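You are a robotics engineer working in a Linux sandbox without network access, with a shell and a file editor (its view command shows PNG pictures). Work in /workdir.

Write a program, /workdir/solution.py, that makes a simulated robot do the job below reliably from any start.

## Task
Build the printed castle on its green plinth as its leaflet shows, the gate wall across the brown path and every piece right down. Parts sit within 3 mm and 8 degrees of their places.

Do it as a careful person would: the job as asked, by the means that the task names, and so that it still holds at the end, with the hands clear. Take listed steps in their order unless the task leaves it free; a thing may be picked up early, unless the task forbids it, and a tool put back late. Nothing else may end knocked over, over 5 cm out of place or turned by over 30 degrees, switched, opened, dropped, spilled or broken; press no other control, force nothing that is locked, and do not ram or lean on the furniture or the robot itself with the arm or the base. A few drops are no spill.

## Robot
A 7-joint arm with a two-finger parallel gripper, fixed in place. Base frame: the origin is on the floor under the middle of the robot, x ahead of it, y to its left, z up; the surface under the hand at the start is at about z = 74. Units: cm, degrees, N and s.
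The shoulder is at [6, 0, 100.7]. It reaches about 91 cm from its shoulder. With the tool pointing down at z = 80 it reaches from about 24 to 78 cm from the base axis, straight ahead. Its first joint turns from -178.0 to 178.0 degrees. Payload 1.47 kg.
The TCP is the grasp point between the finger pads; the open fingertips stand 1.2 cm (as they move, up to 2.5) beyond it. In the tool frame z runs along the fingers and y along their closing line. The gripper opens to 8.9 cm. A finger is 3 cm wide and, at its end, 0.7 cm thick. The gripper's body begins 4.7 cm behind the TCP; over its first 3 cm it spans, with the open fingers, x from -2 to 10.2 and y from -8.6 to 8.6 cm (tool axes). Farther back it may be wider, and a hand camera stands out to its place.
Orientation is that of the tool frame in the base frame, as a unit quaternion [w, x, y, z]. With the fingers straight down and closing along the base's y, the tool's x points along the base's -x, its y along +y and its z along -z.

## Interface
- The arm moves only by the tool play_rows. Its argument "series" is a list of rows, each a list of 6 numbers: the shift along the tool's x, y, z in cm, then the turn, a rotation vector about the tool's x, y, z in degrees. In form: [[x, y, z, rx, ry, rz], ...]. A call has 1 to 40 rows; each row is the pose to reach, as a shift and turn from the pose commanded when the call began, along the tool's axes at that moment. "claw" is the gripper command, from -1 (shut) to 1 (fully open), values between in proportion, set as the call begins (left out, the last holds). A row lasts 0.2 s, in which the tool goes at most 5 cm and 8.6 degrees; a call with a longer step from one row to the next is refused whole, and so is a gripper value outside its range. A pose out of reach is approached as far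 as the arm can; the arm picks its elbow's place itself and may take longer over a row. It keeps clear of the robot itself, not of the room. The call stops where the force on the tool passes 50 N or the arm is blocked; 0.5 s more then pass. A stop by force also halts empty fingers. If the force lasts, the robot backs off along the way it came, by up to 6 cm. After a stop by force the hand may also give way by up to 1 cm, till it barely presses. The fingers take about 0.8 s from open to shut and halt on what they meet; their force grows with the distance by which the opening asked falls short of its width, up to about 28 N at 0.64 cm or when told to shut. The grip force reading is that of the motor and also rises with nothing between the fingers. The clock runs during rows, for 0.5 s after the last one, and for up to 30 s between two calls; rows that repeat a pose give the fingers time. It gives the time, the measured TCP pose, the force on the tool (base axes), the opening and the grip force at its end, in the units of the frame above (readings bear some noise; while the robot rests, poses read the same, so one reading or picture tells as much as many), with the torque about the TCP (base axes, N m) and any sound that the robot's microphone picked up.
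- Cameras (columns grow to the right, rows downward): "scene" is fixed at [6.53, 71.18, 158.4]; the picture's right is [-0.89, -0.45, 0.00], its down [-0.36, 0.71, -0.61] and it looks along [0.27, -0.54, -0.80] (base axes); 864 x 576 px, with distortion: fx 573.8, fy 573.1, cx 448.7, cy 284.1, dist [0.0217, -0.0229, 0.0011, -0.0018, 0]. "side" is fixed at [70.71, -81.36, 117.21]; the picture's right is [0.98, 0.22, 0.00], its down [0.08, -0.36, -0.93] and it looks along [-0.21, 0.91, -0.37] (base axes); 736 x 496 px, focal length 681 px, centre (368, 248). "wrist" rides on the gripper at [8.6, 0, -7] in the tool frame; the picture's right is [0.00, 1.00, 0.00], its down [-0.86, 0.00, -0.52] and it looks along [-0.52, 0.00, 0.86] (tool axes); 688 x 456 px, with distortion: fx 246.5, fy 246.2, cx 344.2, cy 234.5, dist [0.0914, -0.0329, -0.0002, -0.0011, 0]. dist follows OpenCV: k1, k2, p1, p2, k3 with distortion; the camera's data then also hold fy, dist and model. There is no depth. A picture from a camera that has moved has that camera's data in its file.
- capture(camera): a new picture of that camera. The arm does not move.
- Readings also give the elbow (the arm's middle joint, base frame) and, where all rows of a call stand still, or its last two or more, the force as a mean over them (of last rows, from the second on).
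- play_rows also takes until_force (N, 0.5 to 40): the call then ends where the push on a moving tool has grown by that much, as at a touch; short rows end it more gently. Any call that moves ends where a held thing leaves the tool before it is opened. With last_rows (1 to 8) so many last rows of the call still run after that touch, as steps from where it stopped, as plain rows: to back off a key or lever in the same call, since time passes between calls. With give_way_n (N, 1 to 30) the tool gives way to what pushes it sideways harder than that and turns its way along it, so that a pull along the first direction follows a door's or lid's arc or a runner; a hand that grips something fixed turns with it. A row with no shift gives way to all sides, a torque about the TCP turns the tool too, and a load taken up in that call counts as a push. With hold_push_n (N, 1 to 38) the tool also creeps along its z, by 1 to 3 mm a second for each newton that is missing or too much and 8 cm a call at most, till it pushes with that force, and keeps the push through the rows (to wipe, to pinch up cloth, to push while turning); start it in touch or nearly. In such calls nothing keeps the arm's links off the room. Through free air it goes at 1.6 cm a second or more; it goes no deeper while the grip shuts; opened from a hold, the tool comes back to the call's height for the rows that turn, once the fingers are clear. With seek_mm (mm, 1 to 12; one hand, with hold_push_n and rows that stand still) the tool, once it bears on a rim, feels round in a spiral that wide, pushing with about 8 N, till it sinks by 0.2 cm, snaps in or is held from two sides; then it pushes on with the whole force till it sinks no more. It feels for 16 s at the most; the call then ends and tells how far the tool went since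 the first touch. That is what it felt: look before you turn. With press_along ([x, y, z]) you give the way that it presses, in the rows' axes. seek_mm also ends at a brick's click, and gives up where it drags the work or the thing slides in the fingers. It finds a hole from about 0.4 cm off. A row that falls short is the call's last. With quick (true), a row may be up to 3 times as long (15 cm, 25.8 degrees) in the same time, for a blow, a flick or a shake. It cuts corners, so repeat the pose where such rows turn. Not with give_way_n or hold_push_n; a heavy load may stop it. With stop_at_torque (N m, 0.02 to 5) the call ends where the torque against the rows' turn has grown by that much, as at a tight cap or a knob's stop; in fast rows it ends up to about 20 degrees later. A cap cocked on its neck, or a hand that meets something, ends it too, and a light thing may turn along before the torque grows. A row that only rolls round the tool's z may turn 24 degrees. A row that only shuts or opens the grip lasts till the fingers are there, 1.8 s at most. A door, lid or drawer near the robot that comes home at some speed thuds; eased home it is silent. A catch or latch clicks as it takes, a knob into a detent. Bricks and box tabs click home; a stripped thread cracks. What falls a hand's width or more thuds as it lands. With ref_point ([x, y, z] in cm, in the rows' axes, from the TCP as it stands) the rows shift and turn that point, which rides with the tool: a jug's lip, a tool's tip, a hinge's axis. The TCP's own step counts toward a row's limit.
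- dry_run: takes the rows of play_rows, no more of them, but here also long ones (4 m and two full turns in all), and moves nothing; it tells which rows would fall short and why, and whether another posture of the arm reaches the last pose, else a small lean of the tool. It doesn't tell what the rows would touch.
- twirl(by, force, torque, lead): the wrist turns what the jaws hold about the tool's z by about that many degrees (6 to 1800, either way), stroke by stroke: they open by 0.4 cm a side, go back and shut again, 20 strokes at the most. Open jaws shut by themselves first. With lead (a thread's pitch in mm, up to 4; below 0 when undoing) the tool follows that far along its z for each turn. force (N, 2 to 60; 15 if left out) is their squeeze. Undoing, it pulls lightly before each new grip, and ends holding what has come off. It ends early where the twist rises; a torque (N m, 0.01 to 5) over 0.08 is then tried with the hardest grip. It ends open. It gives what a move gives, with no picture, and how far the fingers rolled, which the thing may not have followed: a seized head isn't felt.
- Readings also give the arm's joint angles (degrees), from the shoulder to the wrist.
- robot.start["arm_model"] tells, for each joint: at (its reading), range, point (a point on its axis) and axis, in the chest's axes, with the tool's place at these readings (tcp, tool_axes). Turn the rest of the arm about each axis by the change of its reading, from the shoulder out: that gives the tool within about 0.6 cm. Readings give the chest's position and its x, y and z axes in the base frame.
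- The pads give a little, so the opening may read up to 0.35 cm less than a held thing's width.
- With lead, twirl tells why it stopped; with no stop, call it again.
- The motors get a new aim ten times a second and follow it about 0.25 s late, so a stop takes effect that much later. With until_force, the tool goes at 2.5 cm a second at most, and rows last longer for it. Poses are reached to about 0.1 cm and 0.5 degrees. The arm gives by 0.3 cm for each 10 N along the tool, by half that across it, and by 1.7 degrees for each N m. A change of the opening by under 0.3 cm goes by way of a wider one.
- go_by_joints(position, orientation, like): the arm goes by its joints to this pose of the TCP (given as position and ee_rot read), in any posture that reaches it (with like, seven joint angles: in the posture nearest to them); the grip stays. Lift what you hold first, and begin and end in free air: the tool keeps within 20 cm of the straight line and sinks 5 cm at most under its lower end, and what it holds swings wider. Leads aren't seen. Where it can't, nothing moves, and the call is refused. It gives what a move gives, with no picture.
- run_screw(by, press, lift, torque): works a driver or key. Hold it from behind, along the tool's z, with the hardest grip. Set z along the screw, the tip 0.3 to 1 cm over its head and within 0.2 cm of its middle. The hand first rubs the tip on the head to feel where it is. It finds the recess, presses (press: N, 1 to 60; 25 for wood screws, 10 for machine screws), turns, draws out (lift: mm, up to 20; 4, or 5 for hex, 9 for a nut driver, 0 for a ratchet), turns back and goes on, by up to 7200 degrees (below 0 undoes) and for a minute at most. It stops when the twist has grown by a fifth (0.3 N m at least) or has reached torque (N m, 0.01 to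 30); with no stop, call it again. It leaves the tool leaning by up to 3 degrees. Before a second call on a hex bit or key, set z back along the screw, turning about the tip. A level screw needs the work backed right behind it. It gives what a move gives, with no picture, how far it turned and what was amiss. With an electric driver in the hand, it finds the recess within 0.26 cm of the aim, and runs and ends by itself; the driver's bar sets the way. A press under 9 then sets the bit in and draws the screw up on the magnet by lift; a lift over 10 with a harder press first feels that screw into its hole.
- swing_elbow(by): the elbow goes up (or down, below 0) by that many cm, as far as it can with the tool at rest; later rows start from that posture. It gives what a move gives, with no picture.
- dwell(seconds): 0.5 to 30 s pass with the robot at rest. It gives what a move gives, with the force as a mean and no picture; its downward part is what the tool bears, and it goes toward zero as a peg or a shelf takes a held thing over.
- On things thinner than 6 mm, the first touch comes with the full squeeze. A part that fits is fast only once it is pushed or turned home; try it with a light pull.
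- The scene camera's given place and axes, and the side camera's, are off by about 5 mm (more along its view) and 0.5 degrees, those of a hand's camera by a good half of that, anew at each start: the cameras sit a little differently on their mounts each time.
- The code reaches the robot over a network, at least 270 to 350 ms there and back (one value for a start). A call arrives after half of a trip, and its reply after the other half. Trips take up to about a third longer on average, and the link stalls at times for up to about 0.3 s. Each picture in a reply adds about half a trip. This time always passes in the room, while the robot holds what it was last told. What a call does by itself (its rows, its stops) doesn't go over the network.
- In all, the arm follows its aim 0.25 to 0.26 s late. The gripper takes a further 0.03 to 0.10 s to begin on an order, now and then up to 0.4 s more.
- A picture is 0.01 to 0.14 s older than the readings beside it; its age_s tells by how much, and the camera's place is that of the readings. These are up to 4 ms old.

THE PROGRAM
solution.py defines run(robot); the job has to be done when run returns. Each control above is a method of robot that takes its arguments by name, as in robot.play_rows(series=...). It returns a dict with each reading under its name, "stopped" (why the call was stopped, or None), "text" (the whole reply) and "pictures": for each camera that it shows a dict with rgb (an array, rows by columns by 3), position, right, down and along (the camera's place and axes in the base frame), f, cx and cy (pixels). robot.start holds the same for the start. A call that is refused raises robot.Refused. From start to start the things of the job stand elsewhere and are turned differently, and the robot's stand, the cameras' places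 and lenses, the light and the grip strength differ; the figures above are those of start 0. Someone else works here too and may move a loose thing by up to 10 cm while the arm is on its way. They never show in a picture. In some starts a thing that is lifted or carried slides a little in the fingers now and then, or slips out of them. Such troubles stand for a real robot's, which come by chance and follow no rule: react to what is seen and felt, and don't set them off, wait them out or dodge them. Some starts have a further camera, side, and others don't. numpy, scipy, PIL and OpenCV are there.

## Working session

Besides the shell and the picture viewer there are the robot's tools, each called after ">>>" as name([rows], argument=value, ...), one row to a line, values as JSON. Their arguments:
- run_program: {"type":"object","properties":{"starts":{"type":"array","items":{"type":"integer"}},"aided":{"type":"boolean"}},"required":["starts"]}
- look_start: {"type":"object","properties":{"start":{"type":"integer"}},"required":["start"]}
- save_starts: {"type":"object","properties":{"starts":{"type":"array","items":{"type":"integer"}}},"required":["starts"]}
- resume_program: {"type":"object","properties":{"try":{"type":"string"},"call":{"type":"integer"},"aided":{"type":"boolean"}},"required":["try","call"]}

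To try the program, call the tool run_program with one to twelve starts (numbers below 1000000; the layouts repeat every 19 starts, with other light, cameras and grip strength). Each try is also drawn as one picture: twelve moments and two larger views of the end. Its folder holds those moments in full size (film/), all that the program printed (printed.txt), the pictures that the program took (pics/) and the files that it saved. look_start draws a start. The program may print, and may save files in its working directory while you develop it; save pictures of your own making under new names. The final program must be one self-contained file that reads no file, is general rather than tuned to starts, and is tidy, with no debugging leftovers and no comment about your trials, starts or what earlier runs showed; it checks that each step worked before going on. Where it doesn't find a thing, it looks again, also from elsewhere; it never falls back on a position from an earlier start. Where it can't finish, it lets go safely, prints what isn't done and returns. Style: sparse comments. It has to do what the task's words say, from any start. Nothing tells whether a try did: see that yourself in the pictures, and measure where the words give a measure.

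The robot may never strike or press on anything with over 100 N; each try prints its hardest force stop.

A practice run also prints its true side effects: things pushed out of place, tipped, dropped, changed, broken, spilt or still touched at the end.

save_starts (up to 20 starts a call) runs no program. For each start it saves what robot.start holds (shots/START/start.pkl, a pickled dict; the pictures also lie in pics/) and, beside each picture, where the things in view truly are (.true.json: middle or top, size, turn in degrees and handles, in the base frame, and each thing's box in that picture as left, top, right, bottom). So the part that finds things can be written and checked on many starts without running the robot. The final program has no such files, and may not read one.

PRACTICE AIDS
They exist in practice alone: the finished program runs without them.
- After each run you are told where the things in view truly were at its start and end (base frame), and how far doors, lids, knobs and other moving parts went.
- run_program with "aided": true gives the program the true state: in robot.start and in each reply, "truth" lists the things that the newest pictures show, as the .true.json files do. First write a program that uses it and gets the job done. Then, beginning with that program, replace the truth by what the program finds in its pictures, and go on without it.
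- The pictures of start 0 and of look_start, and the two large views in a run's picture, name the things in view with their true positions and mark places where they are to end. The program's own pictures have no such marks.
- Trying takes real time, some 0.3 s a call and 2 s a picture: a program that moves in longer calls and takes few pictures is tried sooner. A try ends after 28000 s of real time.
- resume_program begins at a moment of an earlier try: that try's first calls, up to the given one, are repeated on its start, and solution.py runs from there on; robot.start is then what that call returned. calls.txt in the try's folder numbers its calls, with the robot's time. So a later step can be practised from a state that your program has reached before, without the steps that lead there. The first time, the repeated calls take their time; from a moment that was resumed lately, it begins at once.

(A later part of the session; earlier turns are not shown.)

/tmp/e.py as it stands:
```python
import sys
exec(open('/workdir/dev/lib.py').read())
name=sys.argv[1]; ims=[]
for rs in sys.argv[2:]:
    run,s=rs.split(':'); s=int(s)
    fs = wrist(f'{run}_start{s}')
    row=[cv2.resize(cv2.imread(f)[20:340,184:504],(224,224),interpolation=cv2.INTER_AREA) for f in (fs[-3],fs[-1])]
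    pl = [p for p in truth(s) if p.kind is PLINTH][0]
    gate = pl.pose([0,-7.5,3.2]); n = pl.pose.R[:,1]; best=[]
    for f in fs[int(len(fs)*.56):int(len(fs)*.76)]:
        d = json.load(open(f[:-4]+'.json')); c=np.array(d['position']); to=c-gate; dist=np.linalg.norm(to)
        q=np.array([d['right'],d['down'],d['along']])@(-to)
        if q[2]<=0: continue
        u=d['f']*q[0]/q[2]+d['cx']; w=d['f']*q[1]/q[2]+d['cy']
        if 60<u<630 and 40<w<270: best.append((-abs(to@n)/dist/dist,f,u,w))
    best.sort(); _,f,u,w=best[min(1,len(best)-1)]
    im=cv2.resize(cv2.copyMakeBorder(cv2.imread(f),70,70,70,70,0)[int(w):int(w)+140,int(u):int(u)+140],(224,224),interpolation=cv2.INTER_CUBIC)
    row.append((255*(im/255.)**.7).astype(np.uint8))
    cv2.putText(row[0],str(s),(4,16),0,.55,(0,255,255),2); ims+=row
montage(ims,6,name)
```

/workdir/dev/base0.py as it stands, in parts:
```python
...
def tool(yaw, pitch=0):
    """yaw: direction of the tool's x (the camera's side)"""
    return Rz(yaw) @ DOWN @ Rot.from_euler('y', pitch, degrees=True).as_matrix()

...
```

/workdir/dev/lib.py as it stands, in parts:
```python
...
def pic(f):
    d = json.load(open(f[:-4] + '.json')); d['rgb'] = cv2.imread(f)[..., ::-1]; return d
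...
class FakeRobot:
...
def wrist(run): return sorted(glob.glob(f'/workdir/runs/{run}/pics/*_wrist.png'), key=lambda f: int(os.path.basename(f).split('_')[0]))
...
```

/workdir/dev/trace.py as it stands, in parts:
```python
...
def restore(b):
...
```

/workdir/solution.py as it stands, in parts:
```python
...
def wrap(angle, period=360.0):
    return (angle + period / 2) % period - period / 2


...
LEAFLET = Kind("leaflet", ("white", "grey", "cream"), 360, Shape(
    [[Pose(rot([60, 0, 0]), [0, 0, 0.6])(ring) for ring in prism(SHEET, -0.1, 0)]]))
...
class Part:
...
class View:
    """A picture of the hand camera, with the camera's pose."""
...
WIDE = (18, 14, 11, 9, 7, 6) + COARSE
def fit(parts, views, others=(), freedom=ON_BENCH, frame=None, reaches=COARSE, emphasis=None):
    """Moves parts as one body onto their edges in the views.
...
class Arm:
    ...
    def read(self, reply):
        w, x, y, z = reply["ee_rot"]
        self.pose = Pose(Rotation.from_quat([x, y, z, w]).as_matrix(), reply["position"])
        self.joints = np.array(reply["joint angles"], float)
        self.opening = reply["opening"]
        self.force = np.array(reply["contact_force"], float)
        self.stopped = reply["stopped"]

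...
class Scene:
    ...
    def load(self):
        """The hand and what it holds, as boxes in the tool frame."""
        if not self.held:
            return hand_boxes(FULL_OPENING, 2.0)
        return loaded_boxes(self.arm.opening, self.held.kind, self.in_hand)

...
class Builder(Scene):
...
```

>>> run_program(starts=[641,642,643,644,645,646,647,648])

```text
start 641: the program ran to its end; ended at 832 s after 429 calls; force stops 0; side effects: none; picture: runs/048_start641/film.png
truly, at the start (base frame, cm): castle plinth middle [42.8, 28.5, 75.3], turned 135.0 degrees; round tower middle [23.8, 33.3, 77.9], turned 24.0 degrees; tower battlement middle [14.7, 46.3, 75.2], turned -144.0 degrees; pointed turret middle [26.7, 46.4, 77.0], turned 33.0 degrees; round tower middle [35.1, 43.4, 77.9], turned 7.0 degrees; tower battlement middle [13.8, 64.2, 75.2], turned -75.0 degrees; pointed turret middle [25.7, 68.2, 77.0], turned 86.0 degrees; round tower middle [45.9, 47.7, 77.9], turned 166.0 degrees; tower battlement middle [32.0, 54.8, 75.2], turned -61.0 degrees; pointed turret middle [20.8, 56.1, 77.0], turned -91.0 degrees; round tower middle [44.9, 56.7, 77.9], turned -42.0 degrees; tower battlement middle [37.6, 62.2, 75.2], turned 43.0 degrees; pointed turret middle [63.1, 38.3, 77.0], turned -119.0 degrees; plain wall middle [55.7, 8.8, 76.6], turned -34.0 degrees; plain wall middle [59.2, 17.9, 76.6], turned -171.0 degrees; plain wall middle [75.8, 19.8, 76.6], turned 32.0 degrees
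truly, at the end (base frame, cm): castle plinth middle [42.8, 28.5, 75.3], turned 135.0 degrees; round tower middle [53.4, 28.6, 79.5], turned 45.0 degrees; tower battlement middle [42.9, 18.0, 83.8], turned -179.0 degrees; pointed turret middle [42.9, 18.0, 87.1], turned -46.0 degrees; round tower middle [32.2, 28.5, 79.5], turned 45.0 degrees; tower battlement middle [42.8, 39.1, 83.8], turned -90.0 degrees; pointed turret middle [42.8, 39.2, 87.1], turned 43.0 degrees; round tower middle [42.8, 17.9, 79.5], turned -135.0 degrees; tower battlement middle [32.2, 28.5, 83.8], turned -90.0 degrees; pointed turret middle [53.4, 28.6, 87.1], turned -135.0 degrees; round tower middle [42.8, 39.1, 79.5], turned 44.0 degrees; tower battlement middle [53.4, 28.6, 83.8], turned 0.0 degrees; pointed turret middle [32.3, 28.5, 87.1], turned -45.0 degrees; plain wall middle [48.2, 23.3, 78.2], turned 45.0 degrees; plain wall middle [37.5, 23.2, 78.2], turned 135.0 degrees; plain wall middle [37.4, 33.8, 78.2], turned 45.0 degrees
The castle stands.

start 642: the program ran to its end; ended at 1007 s after 497 calls; force stops 0; side effects: none; picture: runs/048_start642/film.png
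truly, at the start (base frame, cm): castle plinth middle [54.9, 22.9, 75.3], turned -46.0 degrees; round tower middle [30.8, 21.3, 77.9], turned -90.0 degrees; tower battlement middle [22.5, 40.2, 75.2], turned 68.0 degrees; pointed turret middle [38.1, 52.6, 77.0], turned -109.0 degrees; round tower middle [44.4, 33.7, 77.9], turned 130.0 degrees; tower battlement middle [50.8, 41.5, 75.2], turned -21.0 degrees; pointed turret middle [33.6, 33.9, 77.0], turned 86.0 degrees; round tower middle [22.1, 28.9, 77.9], turned 119.0 degrees; tower battlement middle [53.0, 57.2, 75.2], turned -98.0 degrees; pointed turret middle [17.8, 51.2, 77.0], turned -29.0 degrees; round tower middle [38.4, 13.6, 77.9], turned -98.0 degrees; tower battlement middle [43.9, 47.5, 75.2], turned -22.0 degrees; pointed turret middle [41.4, 58.9, 77.0], turned 27.0 degrees; plain wall middle [62.5, -0.8, 76.6], turned -46.0 degrees; plain wall middle [73.0, 11.3, 76.6], turned 142.0 degrees; plain wall middle [65.8, 4.2, 76.6], turned 155.0 degrees
truly, at the end (base frame, cm): castle plinth middle [54.9, 22.9, 75.3], turned -46.0 degrees; round tower middle [44.3, 23.0, 79.5], turned -46.0 degrees; tower battlement middle [44.4, 23.0, 83.8], turned 44.0 degrees; pointed turret middle [55.1, 33.5, 87.1], turned -136.0 degrees; round tower middle [65.5, 22.7, 79.5], turned 134.0 degrees; tower battlement middle [65.6, 22.7, 83.8], turned -91.0 degrees; pointed turret middle [65.6, 22.7, 87.1], turned 45.0 degrees; round tower middle [54.8, 12.3, 79.5], turned 134.0 degrees; tower battlement middle [54.8, 12.3, 83.8], turned -90.0 degrees; pointed turret middle [54.9, 12.3, 87.1], turned -47.0 degrees; round tower middle [55.1, 33.5, 79.5], turned -46.0 degrees; tower battlement middle [55.1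, 33.5, 83.8], turned -91.0 degrees; pointed turret middle [44.4, 23.0, 87.1], turned -44.0 degrees; plain wall middle [60.2, 17.5, 78.2], turned 44.0 degrees; plain wall middle [60.4, 28.1, 78.2], turned 134.0 degrees; plain wall middle [49.8, 28.2, 78.2], turned -136.0 degrees
The tower has slipped out of the fingers.
Setback: the tower wasn't where it had been.
The tower has slipped out of the fingers.
The keep has slipped out of the fingers.
Setback: the storey wasn't where it had been.
The castle stands.

start 643: the program ran to its end; ended at 909 s after 474 calls; force stops 0; side effects: none; picture: runs/048_start643/film.png
truly, at the start (base frame, cm): castle plinth middle [52.5, 16.9, 75.3], turned -50.0 degrees; round tower middle [39.0, 7.1, 77.9], turned -5.0 degrees; tower battlement middle [30.5, 20.8, 75.2], turned -62.0 degrees; pointed turret middle [21.4, 48.0, 77.0], turned 41.0 degrees; round tower middle [47.5, 56.4, 77.9], turned 133.0 degrees; tower battlement middle [13.1, 32.4, 75.2], turned -52.0 degrees; pointed turret middle [39.5, 60.2, 77.0], turned -91.0 degrees; round tower middle [32.8, 31.8, 77.9], turned 20.0 degrees; tower battlement middle [33.6, 46.4, 75.2], turned 161.0 degrees; pointed turret middle [41.5, 50.6, 77.0], turned 66.0 degrees; round tower middle [62.9, 30.8, 77.9], turned 111.0 degrees; tower battlement middle [47.3, 43.3, 75.2], turned 84.0 degrees; pointed turret middle [23.1, 39.5, 77.0], turned 54.0 degrees; plain wall middle [59.9, -6.4, 76.6], turned -48.0 degrees; plain wall middle [66.3, -2.9, 76.6], turned -35.0 degrees; plain wall middle [70.0, 4.5, 76.6], turned 114.0 degrees
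truly, at the end (base frame, cm): castle plinth middle [52.5, 16.9, 75.3], turned -50.0 degrees; round tower middle [63.1, 16.1, 79.5], turned 40.0 degrees; tower battlement middle [63.1, 16.1, 83.8], turned -94.0 degrees; pointed turret middle [42.1, 17.8, 87.1], turned -49.0 degrees; round tower middle [51.7, 6.3, 79.5], turned 130.0 degrees; tower battlement middle [51.7, 6.4, 83.8], turned -139.0 degrees; pointed turret middle [51.8, 6.4, 87.1], turned -140.0 degrees; round tower middle [42.0, 17.7, 79.5], turned 41.0 degrees; tower battlement middle [42.0, 17.7, 83.8], turned 131.0 degrees; pointed turret middle [63.2, 16.1, 87.1], turned 41.0 degrees; round tower middle [53.4, 27.4, 79.5], turned 130.0 degrees; tower battlement middle [53.4, 27.5, 83.8], turned 40.0 degrees; pointed turret middle [53.5, 27.5, 87.1], turned 39.0 degrees; plain wall middle [57.5, 11.2, 78.2], turned 40.0 degrees; plain wall middle [47.8, 22.6, 78.2], turned 41.0 degrees; plain wall middle [58.2, 21.8, 78.2], turned 130.0 degrees
The tower has slipped out of the fingers.
The turret has slipped out of the fingers.
The castle stands.

start 644: the program ran to its end; ended at 855 s after 440 calls; force stops 0; side effects: none; picture: runs/048_start644/film.png
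truly, at the start (base frame, cm): castle plinth middle [56.2, 15.2, 75.3], turned -45.0 degrees; round tower middle [37.8, 21.3, 77.9], turned 173.0 degrees; tower battlement middle [17.0, 32.8, 75.2], turned -47.0 degrees; pointed turret middle [33.9, 28.8, 77.0], turned 11.0 degrees; round tower middle [39.2, 40.5, 77.9], turned 74.0 degrees; tower battlement middle [20.4, 42.3, 75.2], turned -179.0 degrees; pointed turret middle [22.9, 26.3, 77.0], turned -44.0 degrees; round tower middle [32.6, 14.2, 77.9], turned -80.0 degrees; tower battlement middle [27.9, 33.9, 75.2], turned -134.0 degrees; pointed turret middle [49.0, 54.9, 77.0], turned -109.0 degrees; round tower middle [72.5, 22.4, 77.9], turned 43.0 degrees; tower battlement middle [48.7, 33.4, 75.2], turned -165.0 degrees; pointed turret middle [34.4, 56.1, 77.0], turned 179.0 degrees; plain wall middle [66.3, -10.6, 76.6], turned -163.0 degrees; plain wall middle [72.8, 2.3, 76.6], turned -34.0 degrees; plain wall middle [78.6, 14.3, 76.6], turned -29.0 degrees
truly, at the end (base frame, cm): castle plinth middle [56.2, 15.2, 75.3], turned -45.0 degrees; round tower middle [56.3, 25.8, 79.5], turned -135.0 degrees; tower battlement middle [45.7, 15.2, 83.8], turned -135.0 degrees; pointed turret middle [67.0, 15.2, 87.1], turned -45.0 degrees; round tower middle [56.3, 4.6, 79.5], turned 135.0 degrees; tower battlement middle [56.3, 4.6, 83.8], turned 135.0 degrees; pointed turret middle [56.3, 25.8, 87.1], turned -47.0 degrees; round tower middle [45.7, 15.2, 79.5], turned -45.0 degrees; tower battlement middle [56.3, 25.8, 83.8], turned 135.0 degrees; pointed turret middle [45.7, 15.2, 87.1], turned -135.0 degrees; round tower middle [66.9, 15.2, 79.5], turned -45.0 degrees; tower battlement middle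 [66.9, 15.2, 83.8], turned -135.0 degrees; pointed turret middle [56.3, 4.6, 87.1], turned 133.0 degrees; plain wall middle [51.0, 20.6, 78.2], turned -135.0 degrees; plain wall middle [61.7, 20.5, 78.2], turned -45.0 degrees; plain wall middle [61.6, 10.0, 78.2], turned 45.0 degrees
The castle stands.

start 645: the program ran to its end; ended at 1336 s after 674 calls; force stops 0; side effects: none; picture: runs/048_start645/film.png
truly, at the start (base frame, cm): castle plinth middle [51.6, 25.3, 75.3], turned -40.0 degrees; round tower middle [18.5, 53.5, 77.9], turned 111.0 degrees; tower battlement middle [30.2, 29.8, 75.2], turned 56.0 degrees; pointed turret middle [23.7, 40.7, 77.0], turned 44.0 degrees; round tower middle [31.5, 17.5, 77.9], turned -111.0 degrees; tower battlement middle [7.8, 37.5, 75.2], turned 143.0 degrees; pointed turret middle [27.5, 46.4, 77.0], turned 87.0 degrees; round tower middle [18.3, 32.1, 77.9], turned 70.0 degrees; tower battlement middle [35.7, 37.7, 75.2], turned 58.0 degrees; pointed turret middle [11.4, 44.3, 77.0], turned 34.0 degrees; round tower middle [44.9, 60.6, 77.9], turned 143.0 degrees; tower battlement middle [48.6, 48.2, 75.2], turned -49.0 degrees; pointed turret middle [29.5, 63.4, 77.0], turned -152.0 degrees; plain wall middle [60.8, 2.2, 76.6], turned -56.0 degrees; plain wall middle [63.9, 6.9, 76.6], turned -36.0 degrees; plain wall middle [77.7, 15.2, 76.6], turned 55.0 degrees
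truly, at the end (base frame, cm): castle plinth middle [51.6, 25.3, 75.3], turned -40.0 degrees; round tower middle [41.1, 24.4, 79.5], turned 140.0 degrees; tower battlement middle [50.8, 35.9, 83.8], turned 50.0 degrees; pointed turret middle [50.8, 35.9, 87.1], turned 49.0 degrees; round tower middle [62.2, 26.3, 79.5], turned -130.0 degrees; tower battlement middle [52.7, 14.8, 83.8], turned 51.0 degrees; pointed turret middle [62.3, 26.3, 87.1], turned 50.0 degrees; round tower middle [50.7, 35.9, 79.5], turned 140.0 degrees; tower battlement middle [62.3, 26.3, 83.8], turned 50.0 degrees; pointed turret middle [52.7, 14.8, 87.1], turned -40.0 degrees; round tower middle [52.6, 14.8, 79.5], turned 140.0 degrees; tower battlement middle [41.1, 24.4, 83.8], turned -130.0 degrees; pointed turret middle [41.2, 24.4, 87.1], turned 141.0 degrees; plain wall middle [57.5, 20.6, 78.2], turned -130.0 degrees; plain wall middle [56.6, 31.1, 78.2], turned -40.0 degrees; plain wall middle [45.9, 30.2, 78.2], turned -130.0 degrees
The wall has slipped out of the fingers.
The wall has slipped out of the fingers.
The wall has slipped out of the fingers.
The castle stands.

start 646: the program ran to its end; ended at 1000 s after 523 calls; force stops 0; side effects: none; picture: runs/048_start646/film.png
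truly, at the start (base frame, cm): castle plinth middle [52.7, 18.7, 75.3], turned -45.0 degrees; round tower middle [57.8, 33.9, 77.9], turned -142.0 degrees; tower battlement middle [31.3, 44.1, 75.2], turned -144.0 degrees; pointed turret middle [33.2, 22.5, 77.0], turned 98.0 degrees; round tower middle [36.4, 10.1, 77.9], turned -122.0 degrees; tower battlement middle [27.2, 30.8, 75.2], turned 112.0 degrees; pointed turret middle [15.8, 31.5, 77.0], turned 42.0 degrees; round tower middle [39.7, 48.3, 77.9], turned -69.0 degrees; tower battlement middle [36.0, 34.4, 75.2], turned 120.0 degrees; pointed turret middle [19.4, 47.3, 77.0], turned -81.0 degrees; round tower middle [48.6, 41.0, 77.9], turned -91.0 degrees; tower battlement middle [32.8, 56.2, 75.2], turned -174.0 degrees; pointed turret middle [8.7, 37.2, 77.0], turned -121.0 degrees; plain wall middle [64.4, -8.7, 76.6], turned 127.0 degrees; plain wall middle [68.6, -2.7, 76.6], turned 124.0 degrees; plain wall middle [74.9, 12.0, 76.6], turned 79.0 degrees
truly, at the end (base frame, cm): castle plinth middle [52.7, 18.7, 75.3], turned -45.0 degrees; round tower middle [63.3, 18.7, 79.5], turned -135.0 degrees; tower battlement middle [42.1, 18.7, 83.8], turned -180.0 degrees; pointed turret middle [63.4, 18.8, 87.1], turned 137.0 degrees; round tower middle [52.7, 29.4, 79.5], turned -135.0 degrees; tower battlement middle [52.8, 29.4, 83.8], turned 90.0 degrees; pointed turret middle [52.8, 29.3, 87.1], turned -46.0 degrees; round tower middle [52.7, 8.2, 79.5], turned -45.0 degrees; tower battlement middle [63.4, 18.8, 83.8], turned 90.0 degrees; pointed turret middle [42.2, 18.7, 87.1], turned -135.0 degrees; round tower middle [42.1, 18.7, 79.5], turned -45.0 degrees; tower battlement middle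 [52.7, 8.2, 83.8], turned 135.0 degrees; pointed turret middle [52.8, 8.2, 87.1], turned 134.0 degrees; plain wall middle [58.0, 13.5, 78.2], turned -135.0 degrees; plain wall middle [47.4, 24.0, 78.2], turned -135.0 degrees; plain wall middle [58.1, 24.0, 78.2], turned -45.0 degrees
The turret has slipped out of the fingers.
The roof has slipped out of the fingers.
The castle stands.

start 647: the program ran to its end; ended at 1008 s after 537 calls; force stops 0; side effects: none; picture: runs/048_start647/film.png
truly, at the start (base frame, cm): castle plinth middle [55.5, 1.0, 75.3], turned -90.0 degrees; round tower middle [38.2, 24.8, 77.9], turned 103.0 degrees; tower battlement middle [37.6, 4.6, 75.2], turned 148.0 degrees; pointed turret middle [75.2, 43.3, 77.0], turned 179.0 degrees; round tower middle [36.6, 39.9, 77.9], turned -117.0 degrees; tower battlement middle [59.6, 29.4, 75.2], turned 136.0 degrees; pointed turret middle [68.5, 46.1, 77.0], turned 1.0 degrees; round tower middle [61.4, 20.8, 77.9], turned -93.0 degrees; tower battlement middle [60.7, 46.6, 75.2], turned 10.0 degrees; pointed turret middle [46.4, 18.4, 77.0], turned 151.0 degrees; round tower middle [80.0, 35.5, 77.9], turned -29.0 degrees; tower battlement middle [77.3, 22.6, 75.2], turned 141.0 degrees; pointed turret middle [47.4, 25.3, 77.0], turned 147.0 degrees; plain wall middle [52.0, -20.0, 76.6], turned 77.0 degrees; plain wall middle [59.7, -26.1, 76.6], turned -92.0 degrees; plain wall middle [70.0, -15.2, 76.6], turned -150.0 degrees
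truly, at the end (base frame, cm): castle plinth middle [55.5, 1.0, 75.3], turned -90.0 degrees; round tower middle [63.0, 8.5, 79.5], turned 90.0 degrees; tower battlement middle [63.1, -6.4, 83.8], turned -180.0 degrees; pointed turret middle [48.1, -6.4, 87.1], turned 89.0 degrees; round tower middle [48.0, 8.5, 79.5], turned -89.0 degrees; tower battlement middle [63.1, 8.6, 83.8], turned 135.0 degrees; pointed turret middle [48.1, 8.6, 87.1], turned -2.0 degrees; round tower middle [63.0, -6.4, 79.5], turned -90.0 degrees; tower battlement middle [48.1, -6.4, 83.8], turned -45.0 degrees; pointed turret middle [63.1, -6.4, 87.1], turned 90.0 degrees; round tower middle [48.0, -6.5, 79.5], turned 0.0 degrees; tower battlement middle [48.1, 8.6, 83.8], turned 135.0 degrees; pointed turret middle [63.1, 8.6, 87.1], turned 0.0 degrees; plain wall middle [63.1, 1.0, 78.2], turned -90.0 degrees; plain wall middle [55.6, -6.5, 78.2], turned 0.0 degrees; plain wall middle [55.6, 8.5, 78.2], turned 180.0 degrees
The turret has slipped out of the fingers.
The turret has slipped out of the fingers.
The castle stands.

start 648: the program ran to its end; ended at 973 s after 496 calls; force stops 0; side effects: none; picture: runs/048_start648/film.png
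truly, at the start (base frame, cm): castle plinth middle [52.5, 19.5, 75.3], turned -44.0 degrees; round tower middle [45.5, 3.9, 77.9], turned 124.0 degrees; tower battlement middle [21.6, 24.1, 75.2], turned -171.0 degrees; pointed turret middle [29.8, 50.7, 77.0], turned 46.0 degrees; round tower middle [32.6, 22.8, 77.9], turned -111.0 degrees; tower battlement middle [11.7, 38.3, 75.2], turned -7.0 degrees; pointed turret middle [47.3, 36.1, 77.0], turned 16.0 degrees; round tower middle [16.7, 47.0, 77.9], turned -157.0 degrees; tower battlement middle [43.5, 46.9, 75.2], turned 16.0 degrees; pointed turret middle [52.1, 61.9, 77.0], turned 13.0 degrees; round tower middle [56.9, 36.0, 77.9], turned -136.0 degrees; tower battlement middle [39.2, 33.2, 75.2], turned -58.0 degrees; pointed turret middle [45.3, 56.5, 77.0], turned -45.0 degrees; plain wall middle [64.0, -0.5, 76.6], turned -22.0 degrees; plain wall middle [67.9, 6.7, 76.6], turned -40.0 degrees; plain wall middle [78.7, 9.6, 76.6], turned -126.0 degrees
truly, at the end (base frame, cm): castle plinth middle [52.5, 19.5, 75.3], turned -44.0 degrees; round tower middle [63.1, 19.7, 79.5], turned 136.0 degrees; tower battlement middle [41.9, 19.4, 83.8], turned 136.0 degrees; pointed turret middle [52.4, 30.2, 87.1], turned 46.0 degrees; round tower middle [41.9, 19.3, 79.5], turned -134.0 degrees; tower battlement middle [52.7, 8.9, 83.8], turned -89.0 degrees; pointed turret middle [63.2, 19.7, 87.1], turned -44.0 degrees; round tower middle [52.7, 8.9, 79.5], turned -134.0 degrees; tower battlement middle [52.4, 30.1, 83.8], turned -44.0 degrees; pointed turret middle [52.7, 9.0, 87.1], turned -44.0 degrees; round tower middle [52.4, 30.1, 79.5], turned -134.0 degrees; tower battlement middle [63.2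, 19.7, 83.8], turned -89.0 degrees; pointed turret middle [42.0, 19.4, 87.1], turned -45.0 degrees; plain wall middle [47.2, 24.8, 78.2], turned 46.0 degrees; plain wall middle [57.8, 24.8, 78.2], turned -44.0 degrees; plain wall middle [58.0, 14.4, 78.2], turned -134.0 degrees
The wall has slipped out of the fingers.
The castle stands.
```

```bash
cd /workdir && md5sum solution.py runs/048_start648/solution.py && python3 /tmp/e.py m1 048:64{1,2,3,4,5,6,7,8} && (ls runs | grep -E '^048_' | xargs -P 2 -n 4 python3 /tmp/sv.py | sort) ; cat runs/04[78]_*/printed.txt | grep -c slipped; grep -l slipped runs/04[78]_*/printed.txt | wc -l; grep Setback runs/04[78]_*/printed.txt; python3 - <<'E'
exec(open('/workdir/dev/lib.py').read())
run='047_start616'
_STATE=pickle.load(open(f'/tmp/st/{run}/state_0000.pkl','rb')); b=Builder(FakeRobot(616)); restore(b)
leaf=b.fixed[0]
for n,f in enumerate(wrist(run)[70:92],70):
    v=View(pic(f),8.87,b.mount,b.hue); lf=Part(LEAFLET,leaf.pose)
    _,e,c=fit([lf],[v],[b.plinth],(1,1,0,0,0,3),reaches=WIDE)
    print(n,v.tool.t,'shift %.2f turn %.1f e%.2f n%d'%(np.linalg.norm(lf.pose.t-leaf.pose.t),wrap(lf.pose.yaw-leaf.pose.yaw),e,c))
E
grep -nE "trace|pickle|open\(|start [0-9]" solution.py | head
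```

```text
b06d43524b0988453cc9be812a966ab8  solution.py
b06d43524b0988453cc9be812a966ab8  runs/048_start648/solution.py
048_start641 L14 [-0.29 -0.01] miss [] err 0.23 [-0.35, -0.22, -0.22, 0.39] yaw 135 894 <66.8 44.3 -49> w0.21 e0.92 f0.89 end: shift 0.14 turn 0.1 e0.91 n301
048_start642 L15 [-0.3   0.02] miss [] err 0.10 [-0.24, -0.2, -0.17, 0.46] yaw -46 954 <70.0 33.3 -44> w0.23 e0.91 f0.87 end: shift 0.05 turn 0.0 e0.89 n598
048_start643 L16 [-0.32  0.01] miss [] err 0.19 [-0.24, -0.2, -0.19, 0.38] yaw -49 972 <66.1 36.1 -49> w0.26 e0.93 f0.89 end: shift 0.06 turn 0.0 e0.89 n545
048_start644 L17 [-0.36 -0.01] miss [] err 0.14 [-0.23, -0.22, -0.21, 0.4] yaw -45 960 <74.0 30.3 -44> w0.21 e0.94 f0.89 end: shift 0.09 turn 0.1 e0.83 n538
048_start645 L18 [-0.35  0.06] miss [] err 0.23 [-0.26, -0.13, 0.03, 0.34] yaw -40 1005 <64.1 41.9 -43> w0.24 e0.94 f0.88 end: shift 0.07 turn -0.0 e0.89 n519
048_start646 L0 [-0.41  0.  ] miss [] err 0.21 [-0.27, -0.19, -0.14, 0.38] yaw -45 948 <73.9 30.1 -34> w0.23 e0.82 f0.90 end: shift 0.05 turn -0.1 e0.86 n572
048_start647 L1 [-0.21 -0.03] miss [] err 0.13 [-0.29, -0.22, -0.21, 0.44] yaw -90 1064 <79.1 -7.7 -93> w0.22 e0.90 f0.89 end: shift 0.13 turn 0.0 e0.90 n389
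048_start648 L2 [-0.3  -0.03] miss [] err 0.14 [-0.25, -0.16, -0.15, 0.54] yaw -44 996 <65.1 35.9 -43> w0.28 e0.89 f0.90 end: shift 0.08 turn -0.1 e0.88 n575
22
11
runs/047_start630/printed.txt:Setback: the keep wasn't where it had been.
runs/047_start634/printed.txt:Setback: the gate wall can't be lined up with its seat.
runs/048_start642/printed.txt:Setback: the tower wasn't where it had been.
runs/048_start642/printed.txt:Setback: the storey wasn't where it had been.
70 [36.45 28.74 91.28] shift 0.06 turn 0.0 e0.77 n165
71 [80.63 38.4  86.44] shift 1.07 turn -1.9 e0.43 n91
72 [80.57 38.37 79.89] shift 0.00 turn 0.0 e0.00 n0
73 [80.6  38.35 79.93] shift 0.00 turn 0.0 e0.00 n0
74 [71.61  4.71 81.94] shift 0.00 turn 0.0 e0.00 n0
75 [71.82  4.25 86.03] shift 0.00 turn 0.0 e0.00 n0
76 [71.75  4.12 79.86] shift 0.00 turn 0.0 e0.00 n0
77 [71.75  4.12 79.87] shift 0.00 turn 0.0 e0.00 n0
78 [40.96 34.59 91.41] shift 0.00 turn 0.0 e0.00 n0
79 [41.06 34.62 82.82] shift 0.00 turn 0.0 e0.00 n0
80 [41.23 34.34 86.42] shift 0.00 turn 0.0 e0.00 n0
81 [24.18 43.77 80.98] shift 0.00 turn 0.0 e0.00 n0
82 [24.12 43.55 76.35] shift 0.00 turn 0.0 e0.00 n0
83 [24.13 43.56 76.37] shift 0.00 turn 0.0 e0.00 n0
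84 [51.72 35.79 88.3 ] shift 0.50 turn 1.8 e0.99 n177
85 [51.51 35.6  86.12] shift 0.50 turn 1.7 e1.00 n169
86 [51.81 35.57 89.55] shift 0.81 turn 1.8 e0.99 n178
87 [26.93 56.49 81.11] shift 0.64 turn 1.8 e0.68 n207
88 [26.79 56.16 76.53] shift 0.64 turn 1.8 e0.61 n110
89 [26.79 56.16 76.54] shift 0.61 turn 1.8 e0.61 n111
90 [39.88 45.18 89.79] shift 0.82 turn 1.8 e0.99 n182
91 [39.95 45.13 86.28] shift 0.79 turn 1.8 e0.99 n190
```

View /workdir/v/m1.png

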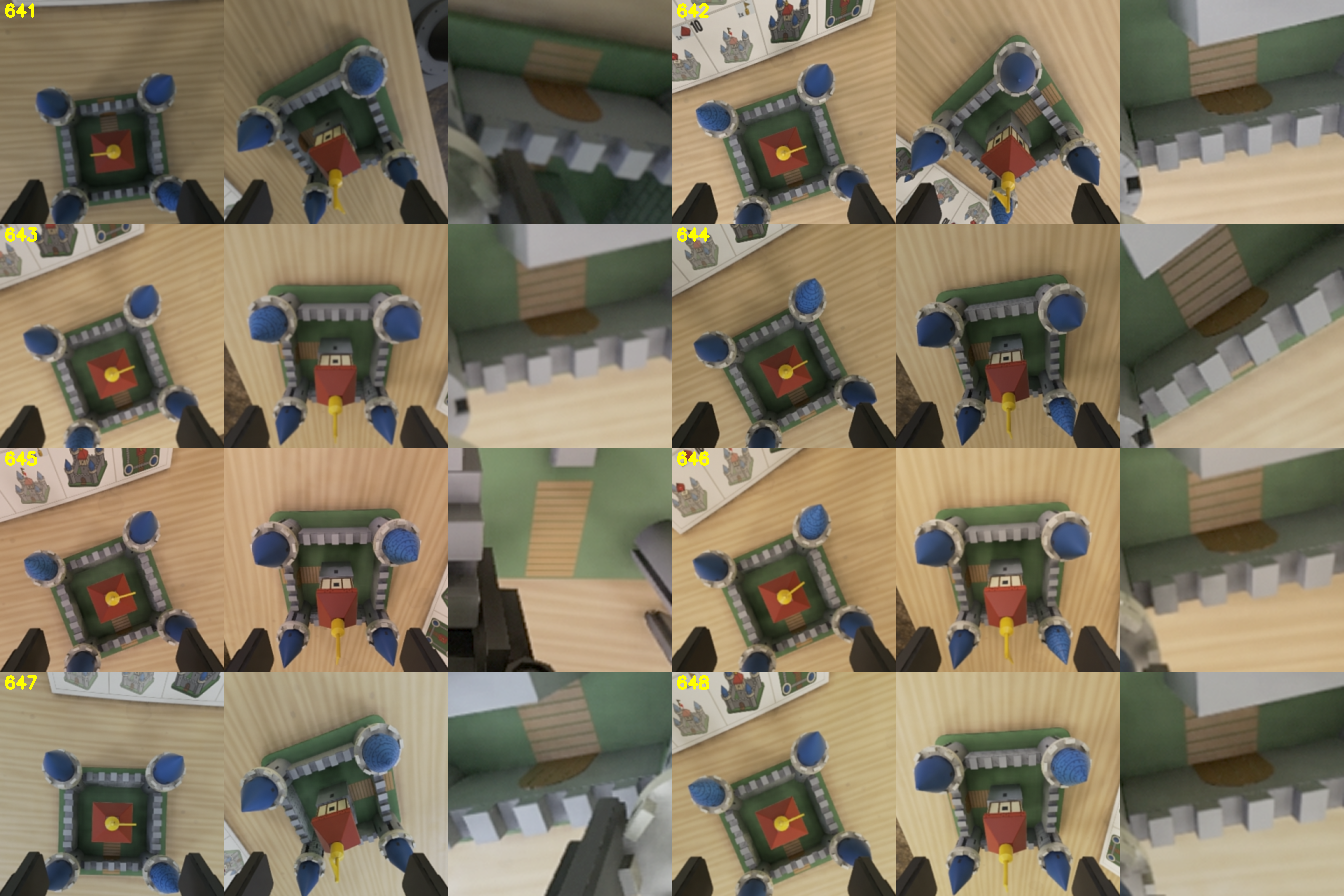

